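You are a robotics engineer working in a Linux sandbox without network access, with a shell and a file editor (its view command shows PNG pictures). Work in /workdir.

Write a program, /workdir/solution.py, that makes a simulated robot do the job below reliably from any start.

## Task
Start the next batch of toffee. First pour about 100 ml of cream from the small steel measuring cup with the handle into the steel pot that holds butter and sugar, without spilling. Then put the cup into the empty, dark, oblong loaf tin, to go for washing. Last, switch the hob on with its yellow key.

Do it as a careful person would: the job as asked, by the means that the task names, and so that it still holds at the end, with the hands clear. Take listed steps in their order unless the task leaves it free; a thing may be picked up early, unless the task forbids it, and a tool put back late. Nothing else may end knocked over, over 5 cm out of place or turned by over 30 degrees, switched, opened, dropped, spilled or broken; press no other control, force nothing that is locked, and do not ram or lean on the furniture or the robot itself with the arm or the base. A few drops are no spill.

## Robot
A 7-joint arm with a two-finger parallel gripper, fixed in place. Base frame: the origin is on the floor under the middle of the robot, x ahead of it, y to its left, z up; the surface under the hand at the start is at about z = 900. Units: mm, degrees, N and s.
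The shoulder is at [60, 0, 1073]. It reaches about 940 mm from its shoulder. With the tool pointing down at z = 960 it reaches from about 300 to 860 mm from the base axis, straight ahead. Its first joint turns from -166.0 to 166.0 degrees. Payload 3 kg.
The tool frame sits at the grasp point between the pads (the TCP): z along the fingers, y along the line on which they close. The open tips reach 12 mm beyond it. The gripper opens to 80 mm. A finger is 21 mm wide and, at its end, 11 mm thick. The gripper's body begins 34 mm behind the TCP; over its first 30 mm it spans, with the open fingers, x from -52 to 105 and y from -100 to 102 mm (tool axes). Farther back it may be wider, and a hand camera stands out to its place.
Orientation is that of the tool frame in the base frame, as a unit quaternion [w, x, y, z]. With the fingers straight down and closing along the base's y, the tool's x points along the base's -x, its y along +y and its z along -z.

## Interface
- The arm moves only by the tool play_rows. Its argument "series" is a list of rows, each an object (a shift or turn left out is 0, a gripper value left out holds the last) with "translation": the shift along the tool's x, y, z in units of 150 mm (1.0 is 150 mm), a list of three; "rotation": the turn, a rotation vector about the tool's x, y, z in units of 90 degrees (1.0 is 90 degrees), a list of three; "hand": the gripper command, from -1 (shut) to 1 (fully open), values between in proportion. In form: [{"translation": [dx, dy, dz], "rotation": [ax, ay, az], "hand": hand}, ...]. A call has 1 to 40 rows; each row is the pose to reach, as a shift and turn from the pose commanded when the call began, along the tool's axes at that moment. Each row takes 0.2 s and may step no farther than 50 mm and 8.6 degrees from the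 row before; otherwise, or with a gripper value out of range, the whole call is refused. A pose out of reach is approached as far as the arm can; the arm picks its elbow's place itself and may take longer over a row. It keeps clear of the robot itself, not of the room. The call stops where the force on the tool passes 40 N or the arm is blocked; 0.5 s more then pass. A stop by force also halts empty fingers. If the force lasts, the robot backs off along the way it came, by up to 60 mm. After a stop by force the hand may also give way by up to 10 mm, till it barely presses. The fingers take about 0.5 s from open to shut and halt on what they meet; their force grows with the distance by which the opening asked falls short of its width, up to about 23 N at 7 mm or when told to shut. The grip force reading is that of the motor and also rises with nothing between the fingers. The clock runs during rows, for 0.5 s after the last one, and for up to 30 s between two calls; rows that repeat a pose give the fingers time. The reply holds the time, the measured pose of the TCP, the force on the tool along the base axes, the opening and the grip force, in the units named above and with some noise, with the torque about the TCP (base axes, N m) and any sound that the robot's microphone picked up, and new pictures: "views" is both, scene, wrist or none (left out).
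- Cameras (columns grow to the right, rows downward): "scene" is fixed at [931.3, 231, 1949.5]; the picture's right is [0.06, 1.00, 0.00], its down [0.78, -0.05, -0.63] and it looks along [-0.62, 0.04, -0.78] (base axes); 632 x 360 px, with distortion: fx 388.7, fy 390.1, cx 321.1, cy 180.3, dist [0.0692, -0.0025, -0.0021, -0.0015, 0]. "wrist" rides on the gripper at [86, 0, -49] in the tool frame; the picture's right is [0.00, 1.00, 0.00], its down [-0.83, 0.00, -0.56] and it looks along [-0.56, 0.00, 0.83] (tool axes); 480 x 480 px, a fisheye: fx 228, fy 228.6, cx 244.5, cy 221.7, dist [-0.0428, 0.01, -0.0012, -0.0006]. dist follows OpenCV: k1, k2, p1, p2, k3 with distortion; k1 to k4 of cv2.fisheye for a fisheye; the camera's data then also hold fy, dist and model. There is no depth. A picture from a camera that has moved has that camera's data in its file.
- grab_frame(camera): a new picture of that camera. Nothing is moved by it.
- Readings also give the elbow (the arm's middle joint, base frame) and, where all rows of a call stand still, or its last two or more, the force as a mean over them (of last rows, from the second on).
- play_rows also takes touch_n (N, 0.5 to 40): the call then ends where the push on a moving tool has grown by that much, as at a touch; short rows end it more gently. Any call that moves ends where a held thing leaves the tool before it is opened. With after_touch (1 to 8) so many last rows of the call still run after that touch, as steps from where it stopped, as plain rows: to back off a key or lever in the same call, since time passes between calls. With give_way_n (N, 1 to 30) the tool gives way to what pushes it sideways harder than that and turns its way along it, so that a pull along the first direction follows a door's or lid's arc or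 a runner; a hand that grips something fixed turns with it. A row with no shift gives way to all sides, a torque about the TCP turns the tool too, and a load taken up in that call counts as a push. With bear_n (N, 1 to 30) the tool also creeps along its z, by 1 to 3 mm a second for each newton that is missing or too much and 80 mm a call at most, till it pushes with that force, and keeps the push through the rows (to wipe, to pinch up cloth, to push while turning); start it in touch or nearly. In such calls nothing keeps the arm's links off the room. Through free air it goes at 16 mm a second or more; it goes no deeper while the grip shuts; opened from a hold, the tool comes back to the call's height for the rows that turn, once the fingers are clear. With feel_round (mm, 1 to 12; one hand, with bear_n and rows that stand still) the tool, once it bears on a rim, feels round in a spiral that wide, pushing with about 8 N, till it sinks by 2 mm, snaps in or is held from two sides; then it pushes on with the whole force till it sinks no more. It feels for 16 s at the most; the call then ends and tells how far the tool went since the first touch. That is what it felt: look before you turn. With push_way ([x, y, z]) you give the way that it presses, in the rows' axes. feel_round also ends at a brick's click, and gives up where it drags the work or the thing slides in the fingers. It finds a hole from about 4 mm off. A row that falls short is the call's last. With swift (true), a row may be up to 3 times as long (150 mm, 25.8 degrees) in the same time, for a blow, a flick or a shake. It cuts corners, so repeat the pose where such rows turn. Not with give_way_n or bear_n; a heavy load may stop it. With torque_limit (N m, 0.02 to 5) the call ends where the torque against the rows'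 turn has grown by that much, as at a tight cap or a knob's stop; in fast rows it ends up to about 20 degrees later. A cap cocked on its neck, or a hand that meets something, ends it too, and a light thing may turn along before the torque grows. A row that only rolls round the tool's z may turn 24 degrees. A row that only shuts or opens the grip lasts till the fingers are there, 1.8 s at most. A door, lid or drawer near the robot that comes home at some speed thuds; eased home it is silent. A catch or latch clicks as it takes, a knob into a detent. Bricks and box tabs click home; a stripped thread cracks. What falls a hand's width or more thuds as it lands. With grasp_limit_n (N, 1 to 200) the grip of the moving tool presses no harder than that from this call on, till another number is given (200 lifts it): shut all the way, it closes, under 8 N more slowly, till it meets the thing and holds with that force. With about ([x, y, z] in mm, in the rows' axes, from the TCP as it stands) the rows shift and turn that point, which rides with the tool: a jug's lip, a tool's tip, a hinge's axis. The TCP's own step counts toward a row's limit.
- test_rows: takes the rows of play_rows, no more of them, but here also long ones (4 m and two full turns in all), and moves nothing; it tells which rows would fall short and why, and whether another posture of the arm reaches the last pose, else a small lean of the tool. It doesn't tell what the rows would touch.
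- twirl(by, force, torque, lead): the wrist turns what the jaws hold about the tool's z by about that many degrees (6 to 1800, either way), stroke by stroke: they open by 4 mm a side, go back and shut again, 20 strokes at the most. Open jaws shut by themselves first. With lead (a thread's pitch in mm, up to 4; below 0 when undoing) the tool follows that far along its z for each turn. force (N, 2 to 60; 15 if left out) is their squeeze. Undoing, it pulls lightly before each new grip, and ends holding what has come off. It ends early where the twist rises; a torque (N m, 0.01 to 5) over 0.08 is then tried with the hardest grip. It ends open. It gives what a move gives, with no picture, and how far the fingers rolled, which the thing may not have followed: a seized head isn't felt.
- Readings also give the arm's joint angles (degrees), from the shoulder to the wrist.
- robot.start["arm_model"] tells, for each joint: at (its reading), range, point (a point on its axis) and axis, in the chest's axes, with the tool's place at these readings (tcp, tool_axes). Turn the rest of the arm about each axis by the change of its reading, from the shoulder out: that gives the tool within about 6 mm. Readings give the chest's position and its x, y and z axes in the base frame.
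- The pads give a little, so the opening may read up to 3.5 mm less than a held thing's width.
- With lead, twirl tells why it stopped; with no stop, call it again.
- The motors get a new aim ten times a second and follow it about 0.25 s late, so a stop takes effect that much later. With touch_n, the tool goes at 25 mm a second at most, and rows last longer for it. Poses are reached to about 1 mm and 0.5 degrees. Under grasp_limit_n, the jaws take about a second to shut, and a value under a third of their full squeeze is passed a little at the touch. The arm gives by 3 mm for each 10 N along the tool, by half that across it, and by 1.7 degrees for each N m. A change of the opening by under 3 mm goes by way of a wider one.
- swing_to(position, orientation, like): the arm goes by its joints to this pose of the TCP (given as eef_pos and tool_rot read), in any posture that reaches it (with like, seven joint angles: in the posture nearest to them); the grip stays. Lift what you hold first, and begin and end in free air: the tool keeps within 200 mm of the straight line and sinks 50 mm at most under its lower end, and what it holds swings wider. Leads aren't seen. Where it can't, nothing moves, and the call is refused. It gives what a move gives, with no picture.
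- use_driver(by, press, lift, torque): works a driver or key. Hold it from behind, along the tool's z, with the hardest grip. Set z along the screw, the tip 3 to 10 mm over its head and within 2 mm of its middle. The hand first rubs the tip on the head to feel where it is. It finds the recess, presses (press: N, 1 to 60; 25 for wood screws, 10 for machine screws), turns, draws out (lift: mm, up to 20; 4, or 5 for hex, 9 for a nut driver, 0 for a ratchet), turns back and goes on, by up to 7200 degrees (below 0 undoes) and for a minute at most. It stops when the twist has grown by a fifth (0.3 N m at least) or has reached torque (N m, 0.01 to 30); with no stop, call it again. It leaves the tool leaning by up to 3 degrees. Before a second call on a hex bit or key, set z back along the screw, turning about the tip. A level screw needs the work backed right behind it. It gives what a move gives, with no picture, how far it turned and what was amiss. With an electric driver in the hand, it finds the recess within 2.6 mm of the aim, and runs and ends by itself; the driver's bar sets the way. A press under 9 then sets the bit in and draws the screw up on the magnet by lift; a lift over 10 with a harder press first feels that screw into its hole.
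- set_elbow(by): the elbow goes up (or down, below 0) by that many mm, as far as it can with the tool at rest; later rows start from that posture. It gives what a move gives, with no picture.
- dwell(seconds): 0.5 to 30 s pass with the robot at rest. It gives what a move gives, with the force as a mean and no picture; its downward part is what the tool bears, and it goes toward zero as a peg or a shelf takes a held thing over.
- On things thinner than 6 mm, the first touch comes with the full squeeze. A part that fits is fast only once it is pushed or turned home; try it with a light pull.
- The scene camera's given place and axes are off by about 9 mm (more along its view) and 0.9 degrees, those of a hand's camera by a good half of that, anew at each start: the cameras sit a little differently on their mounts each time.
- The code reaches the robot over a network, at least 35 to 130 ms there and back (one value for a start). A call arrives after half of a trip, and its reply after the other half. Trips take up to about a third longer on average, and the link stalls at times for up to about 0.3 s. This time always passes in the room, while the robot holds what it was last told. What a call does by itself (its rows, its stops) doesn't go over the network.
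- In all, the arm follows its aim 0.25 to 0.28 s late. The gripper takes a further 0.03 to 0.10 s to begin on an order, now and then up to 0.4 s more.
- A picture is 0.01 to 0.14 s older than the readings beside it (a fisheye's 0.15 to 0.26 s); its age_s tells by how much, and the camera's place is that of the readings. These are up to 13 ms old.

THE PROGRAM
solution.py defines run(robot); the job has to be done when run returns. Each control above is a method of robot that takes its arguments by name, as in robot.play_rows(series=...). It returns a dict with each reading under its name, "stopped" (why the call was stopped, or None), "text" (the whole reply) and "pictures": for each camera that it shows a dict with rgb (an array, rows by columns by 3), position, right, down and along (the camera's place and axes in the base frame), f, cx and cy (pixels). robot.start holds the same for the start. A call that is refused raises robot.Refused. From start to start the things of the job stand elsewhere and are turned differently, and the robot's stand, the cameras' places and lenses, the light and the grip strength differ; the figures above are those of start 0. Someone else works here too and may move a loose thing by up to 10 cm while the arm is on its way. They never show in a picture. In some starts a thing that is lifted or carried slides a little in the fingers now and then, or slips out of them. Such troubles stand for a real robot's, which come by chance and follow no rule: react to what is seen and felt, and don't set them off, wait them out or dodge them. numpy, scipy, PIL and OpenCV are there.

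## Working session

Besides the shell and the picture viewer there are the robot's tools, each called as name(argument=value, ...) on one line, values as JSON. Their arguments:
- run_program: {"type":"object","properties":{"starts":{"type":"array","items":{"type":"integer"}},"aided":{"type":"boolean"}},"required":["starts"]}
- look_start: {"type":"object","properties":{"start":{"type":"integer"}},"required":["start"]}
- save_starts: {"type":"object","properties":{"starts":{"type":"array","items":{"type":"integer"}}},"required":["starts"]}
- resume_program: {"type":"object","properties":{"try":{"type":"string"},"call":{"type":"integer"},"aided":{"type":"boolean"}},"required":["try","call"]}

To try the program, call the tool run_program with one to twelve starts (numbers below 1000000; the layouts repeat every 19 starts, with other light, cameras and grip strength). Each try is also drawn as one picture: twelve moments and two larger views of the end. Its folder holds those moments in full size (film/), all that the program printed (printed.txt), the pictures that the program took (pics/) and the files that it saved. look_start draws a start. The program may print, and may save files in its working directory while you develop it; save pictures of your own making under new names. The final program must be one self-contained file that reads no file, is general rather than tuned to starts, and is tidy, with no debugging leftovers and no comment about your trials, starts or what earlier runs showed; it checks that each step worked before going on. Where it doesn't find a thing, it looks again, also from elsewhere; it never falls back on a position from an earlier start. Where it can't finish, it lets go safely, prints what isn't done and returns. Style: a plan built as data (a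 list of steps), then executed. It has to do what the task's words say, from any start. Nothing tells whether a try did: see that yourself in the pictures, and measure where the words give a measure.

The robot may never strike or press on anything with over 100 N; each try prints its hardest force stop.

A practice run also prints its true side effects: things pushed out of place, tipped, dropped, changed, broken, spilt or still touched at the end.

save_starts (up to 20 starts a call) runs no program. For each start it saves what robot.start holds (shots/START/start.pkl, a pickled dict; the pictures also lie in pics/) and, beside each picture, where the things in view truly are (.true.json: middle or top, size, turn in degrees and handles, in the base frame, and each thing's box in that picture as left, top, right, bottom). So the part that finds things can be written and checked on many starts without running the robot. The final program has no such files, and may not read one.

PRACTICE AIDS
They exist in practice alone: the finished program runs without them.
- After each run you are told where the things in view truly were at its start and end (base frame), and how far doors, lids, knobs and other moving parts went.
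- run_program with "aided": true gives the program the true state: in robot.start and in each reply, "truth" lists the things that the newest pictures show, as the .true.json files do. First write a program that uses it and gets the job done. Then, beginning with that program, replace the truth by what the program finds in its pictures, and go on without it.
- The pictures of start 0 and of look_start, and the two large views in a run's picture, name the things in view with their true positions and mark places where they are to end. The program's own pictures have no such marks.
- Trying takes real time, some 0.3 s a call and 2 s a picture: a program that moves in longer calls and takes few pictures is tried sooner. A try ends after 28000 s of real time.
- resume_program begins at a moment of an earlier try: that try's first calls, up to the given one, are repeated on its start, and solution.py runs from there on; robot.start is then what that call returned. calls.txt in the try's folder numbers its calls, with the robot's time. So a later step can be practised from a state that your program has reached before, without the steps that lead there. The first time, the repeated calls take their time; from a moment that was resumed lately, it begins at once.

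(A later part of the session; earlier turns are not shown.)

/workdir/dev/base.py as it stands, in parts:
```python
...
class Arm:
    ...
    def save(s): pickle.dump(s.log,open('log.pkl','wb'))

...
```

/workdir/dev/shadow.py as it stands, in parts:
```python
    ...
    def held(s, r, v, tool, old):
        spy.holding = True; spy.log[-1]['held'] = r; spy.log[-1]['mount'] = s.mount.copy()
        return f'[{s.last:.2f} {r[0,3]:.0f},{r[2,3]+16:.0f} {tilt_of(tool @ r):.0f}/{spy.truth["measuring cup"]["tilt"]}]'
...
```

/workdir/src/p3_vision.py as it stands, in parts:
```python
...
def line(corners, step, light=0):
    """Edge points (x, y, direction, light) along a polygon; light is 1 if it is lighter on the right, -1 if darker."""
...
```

View /tmp/end0.png

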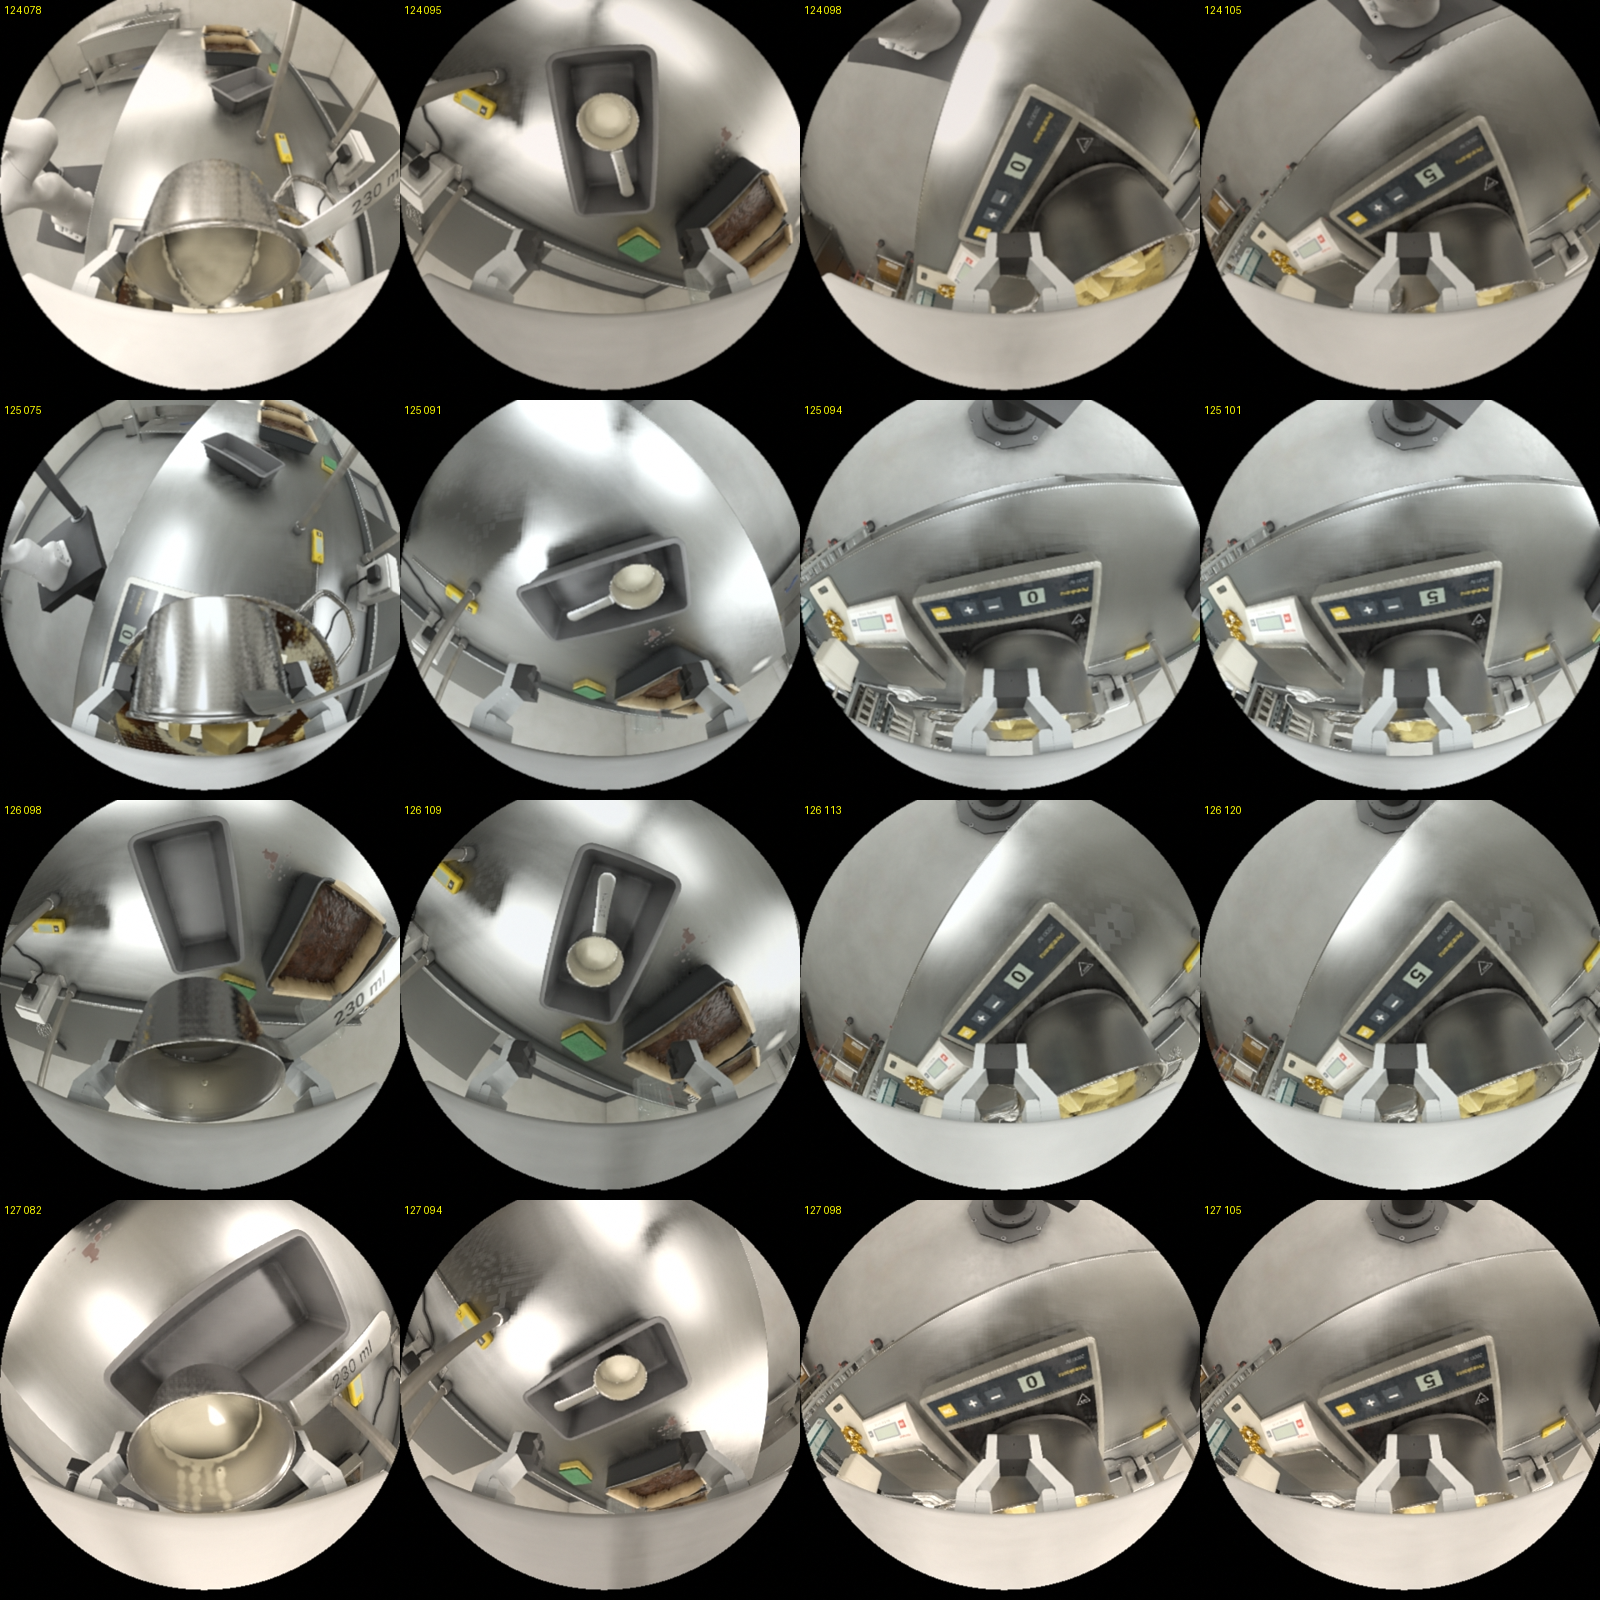

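View /tmp/end1.png

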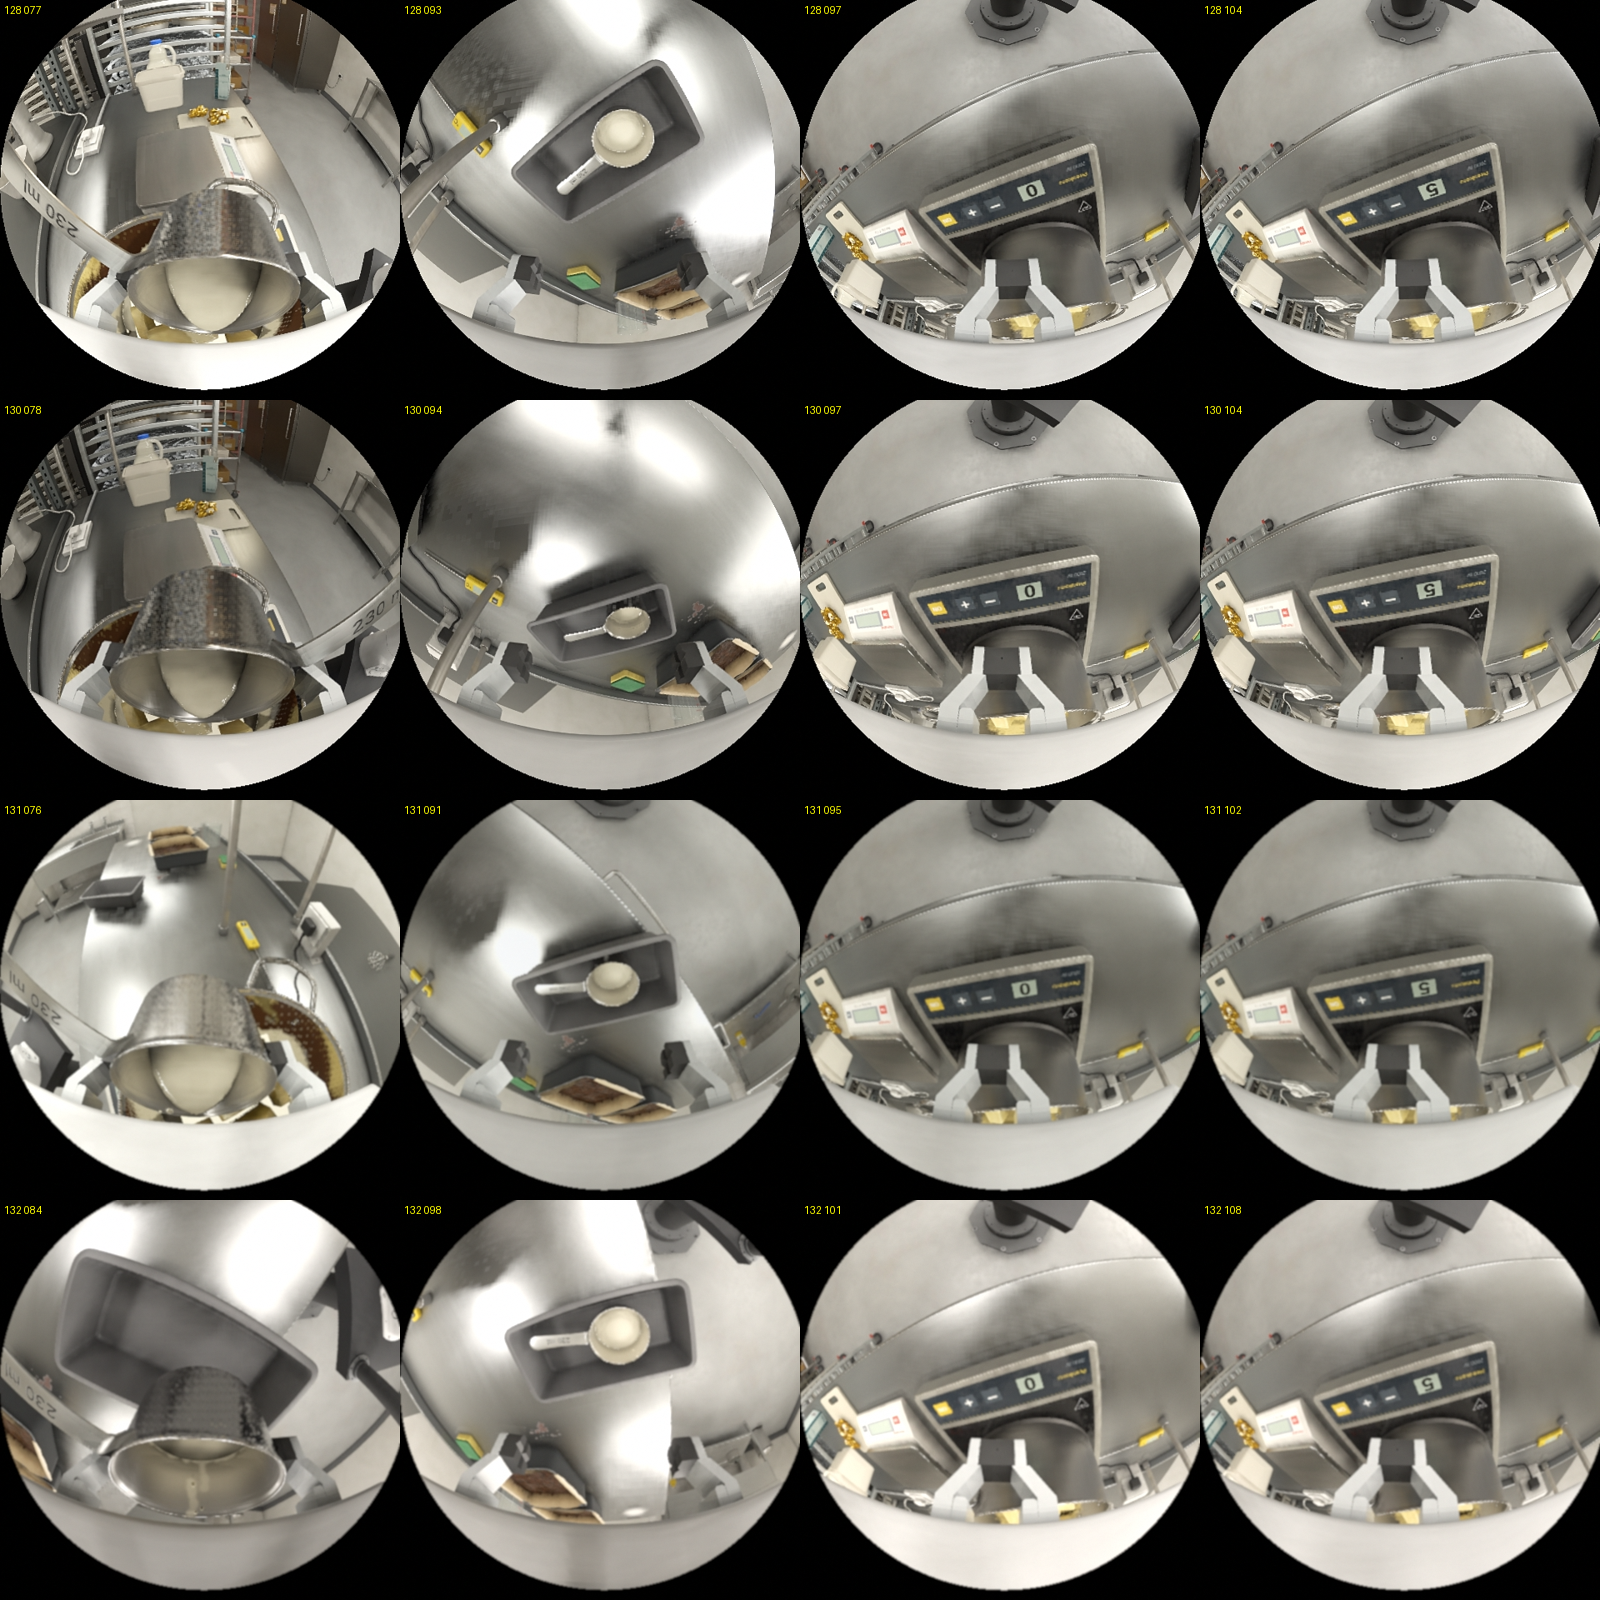

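View /tmp/end2.png

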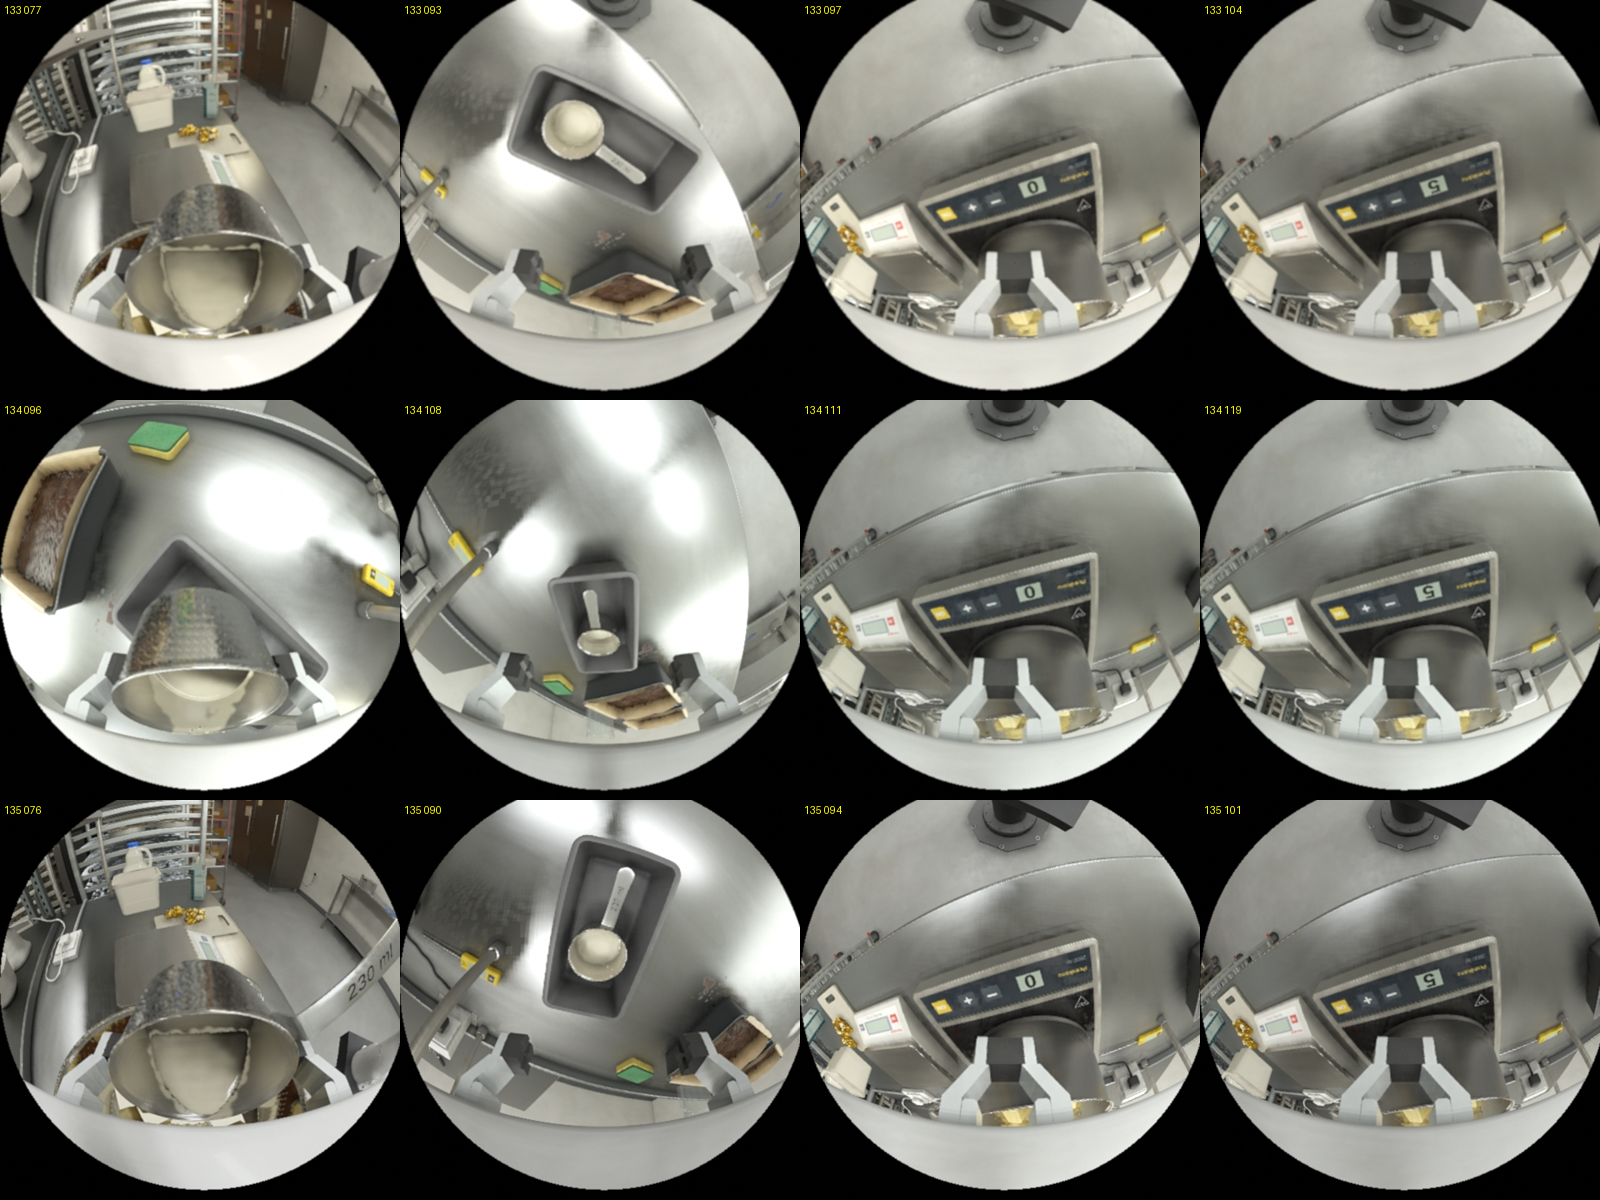

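```bash
cd /workdir && python3 - <<'E'
from PIL import Image, ImageDraw
import glob, json
fs=[f'runs/034_start125/pics/{n}_wrist.png' for n in ('031','036','065','075','082')]
W=Image.new('RGB',(1600,320+3*300))
for c,f in enumerate(fs):
    im=Image.open(f).convert('RGB').resize((320,320)); ImageDraw.Draw(im).text((4,4),'125 '+f[-13:-10],fill=(255,255,0)); W.paste(im,(c*320,0))
for k,s in enumerate([124,125,126,127,128,130,131,132,133,134,135]):
    f=sorted(glob.glob(f'runs/034_start{s}/film/*.png'))[-1]
    im=Image.open(f).convert('RGB'); w,h=im.size
    im=im.crop((int(w*.25),0,int(w*.25)+int(h*4/3),h)).resize((400,300))
    ImageDraw.Draw(im).text((4,4),str(s),fill=(255,255,0))
    W.paste(im,((k%4)*400,320+(k//4)*300))
W.save('/tmp/chk.png')
E
cmp solution.py dev/solution_v4.py && cmp solution.py runs/034_start135/solution.py && echo identical
grep -nE "open\(|truth|DEV|debug|pickle|imwrite|\.save\(|start [0-9]|trial[s ]* (showed|run)|TODO" solution.py; grep -n "print(" solution.py; grep -n "^import\|^from" solution.py; python3 -m pyflakes solution.py 2>&1 | head
```

```text
identical
1061:        print(f"poured about {self.content - self.kept:.0f} ml of the {self.content:.0f} ml in the cup")
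1203:                print(f"could not {name}: {trouble}")
1231:            print("not done:", "; ".join(name for name, _ in PLAN[number:]))
1234:        print("came to the end of the plan")
1236:        print("not done cleanly: the cup was dropped on the way, and cream may have been spilt")
5:import contextlib
6:import itertools
8:import cv2
9:import numpy as np
10:from scipy.optimize import least_squares
11:from scipy.spatial.transform import Rotation, Slerp
python3.13: No module named pyflakes
```

View /tmp/chk.png

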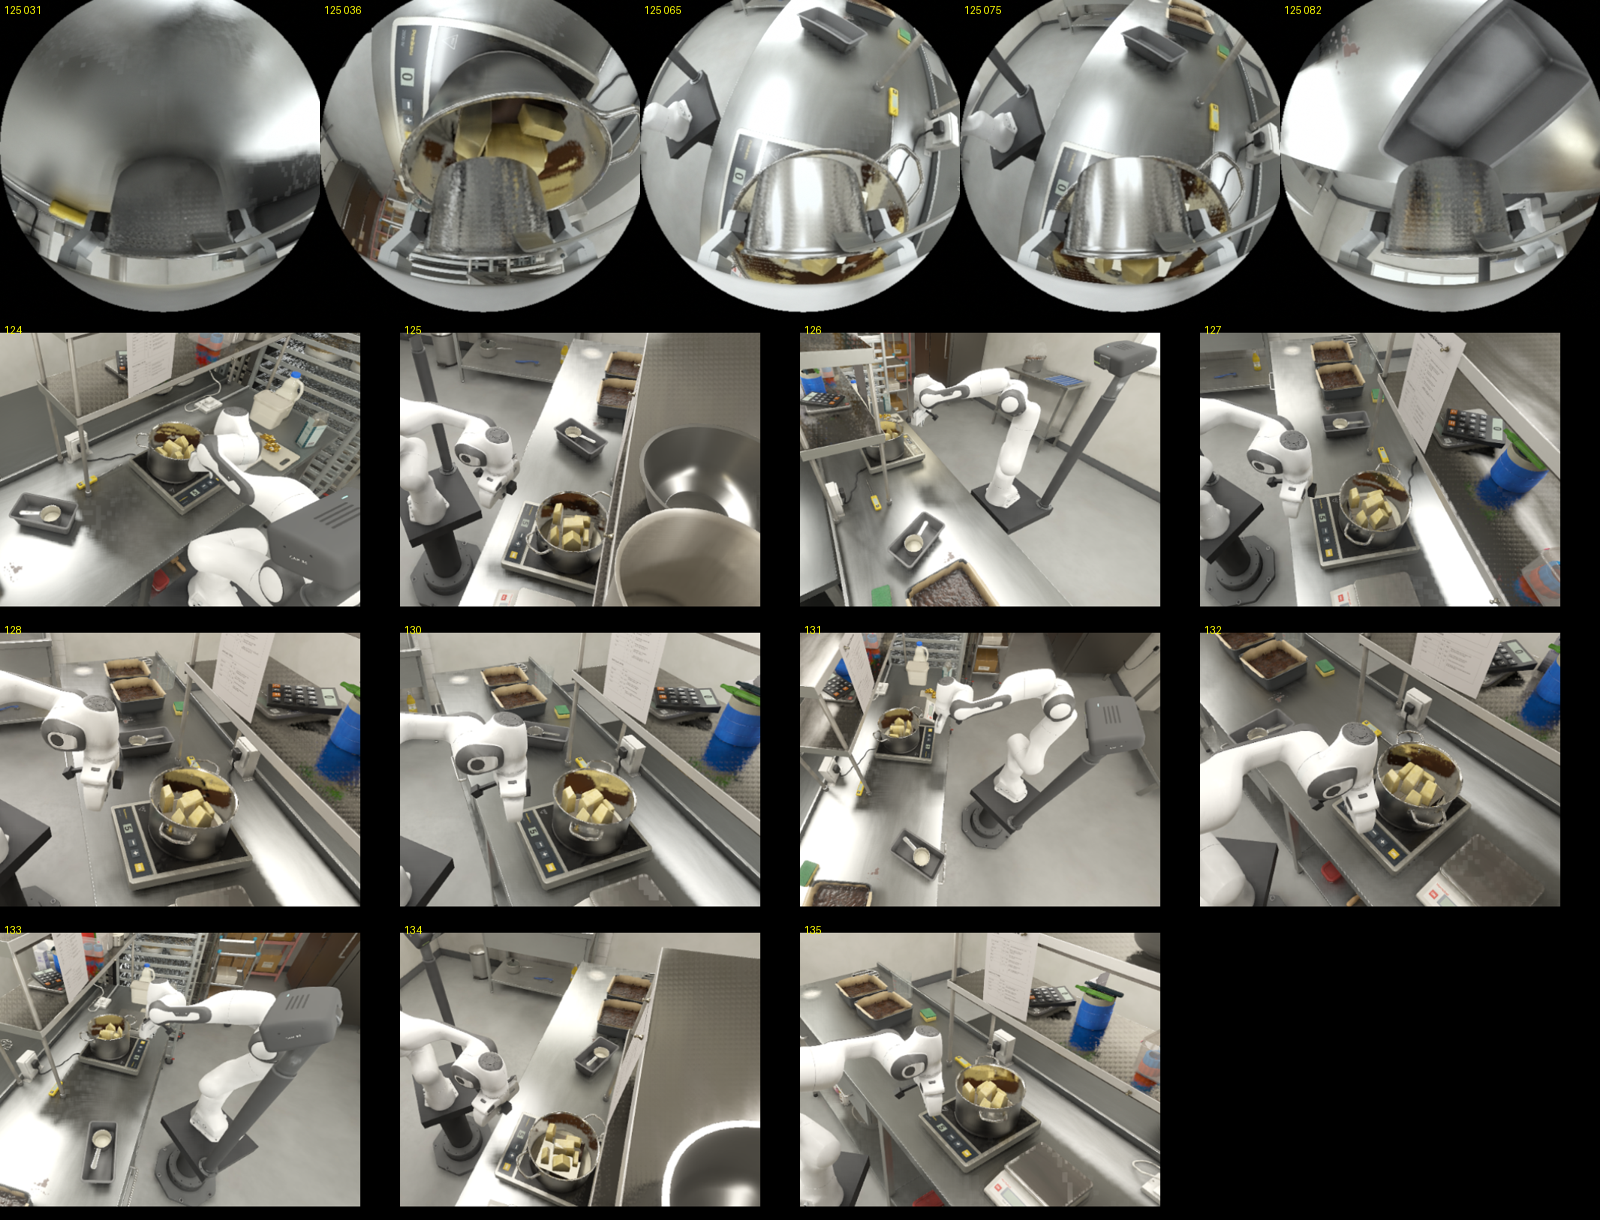

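```bash
cd /workdir && python3 - <<'E'
from PIL import Image, ImageDraw
import glob,re
starts=[124,125,126,127,128,130,131,132,133,134,135]
W=Image.new('RGB',(4*420,6*280))
for k,s in enumerate(starts):
    fs=sorted(glob.glob(f'runs/034_start{s}/pics/*_wrist.png'))
    n=[int(f[-13:-10]) for f in fs]
    # the long weighing leaves the widest gap in the numbering; two pictures before it is the grasp
    g=max(range(len(n)-1),key=lambda i:n[i+1]-n[i])
    for c,f in enumerate((fs[g-1],fs[-4])):
        im=Image.open(f).convert('RGB').crop((90,200,390,400)).resize((420,280),Image.LANCZOS)
        d=ImageDraw.Draw(im); d.text((4,4),f'{s} {f[-13:-10]}',fill=(255,0,0))
        for y in range(0,280,40): d.line([(0,y),(420,y)],fill=(0,255,0),width=1)
        W.paste(im,(((k%2)*2+c)*420,(k//2)*280))
W.save('/tmp/held.png')
E
```

```text
(no output)
```

View /tmp/held.png

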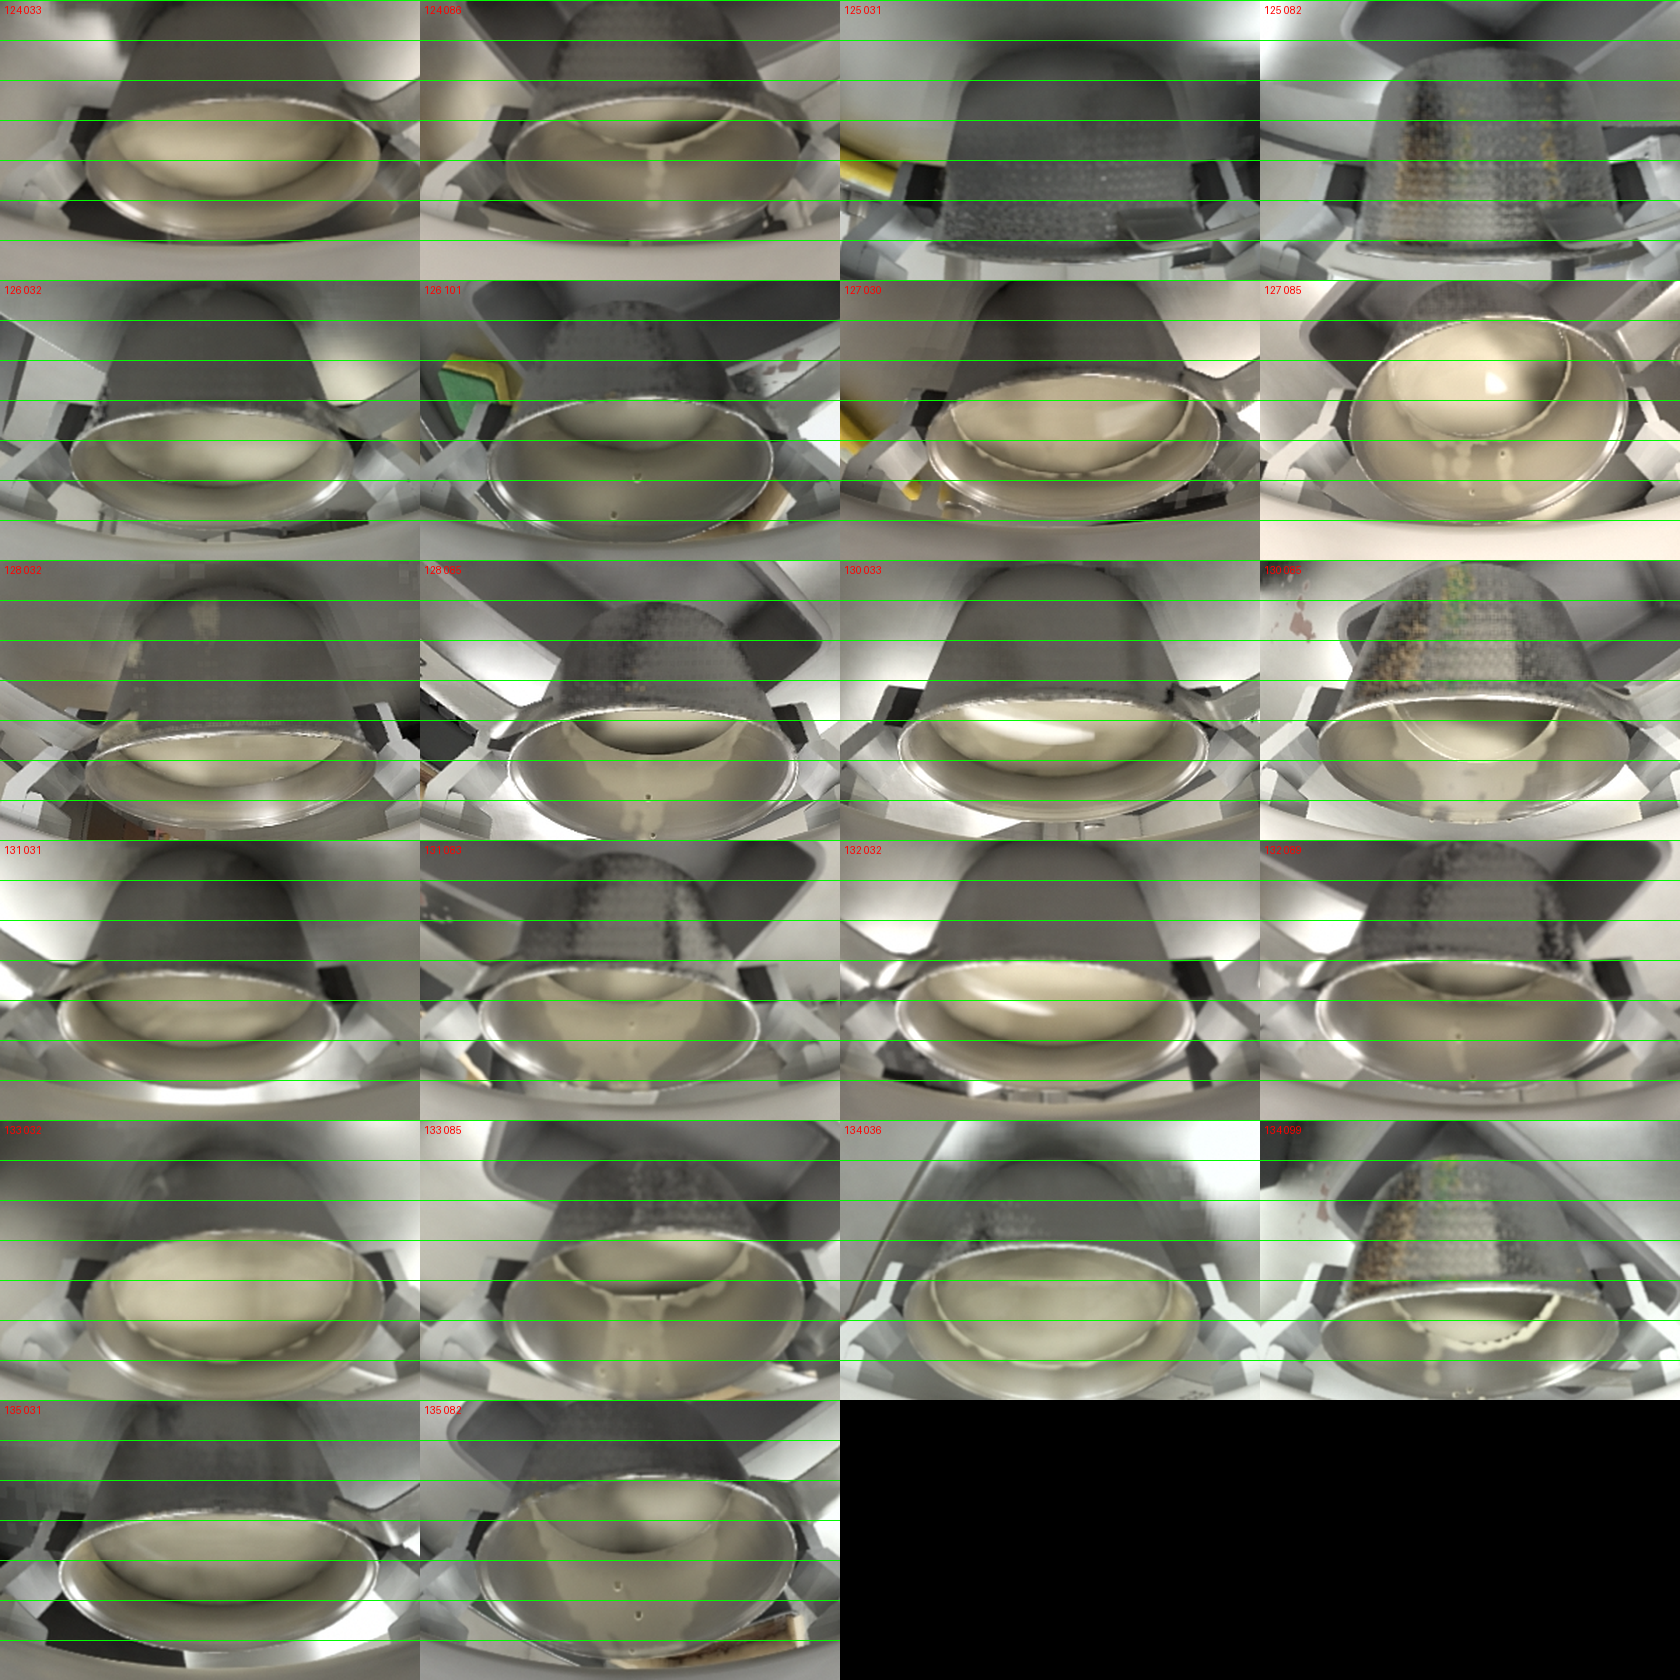

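```bash
cd /workdir && cmp solution.py runs/034_start135/solution.py && echo "solution.py is the version that was run"
```

```text
solution.py is the version that was run
```

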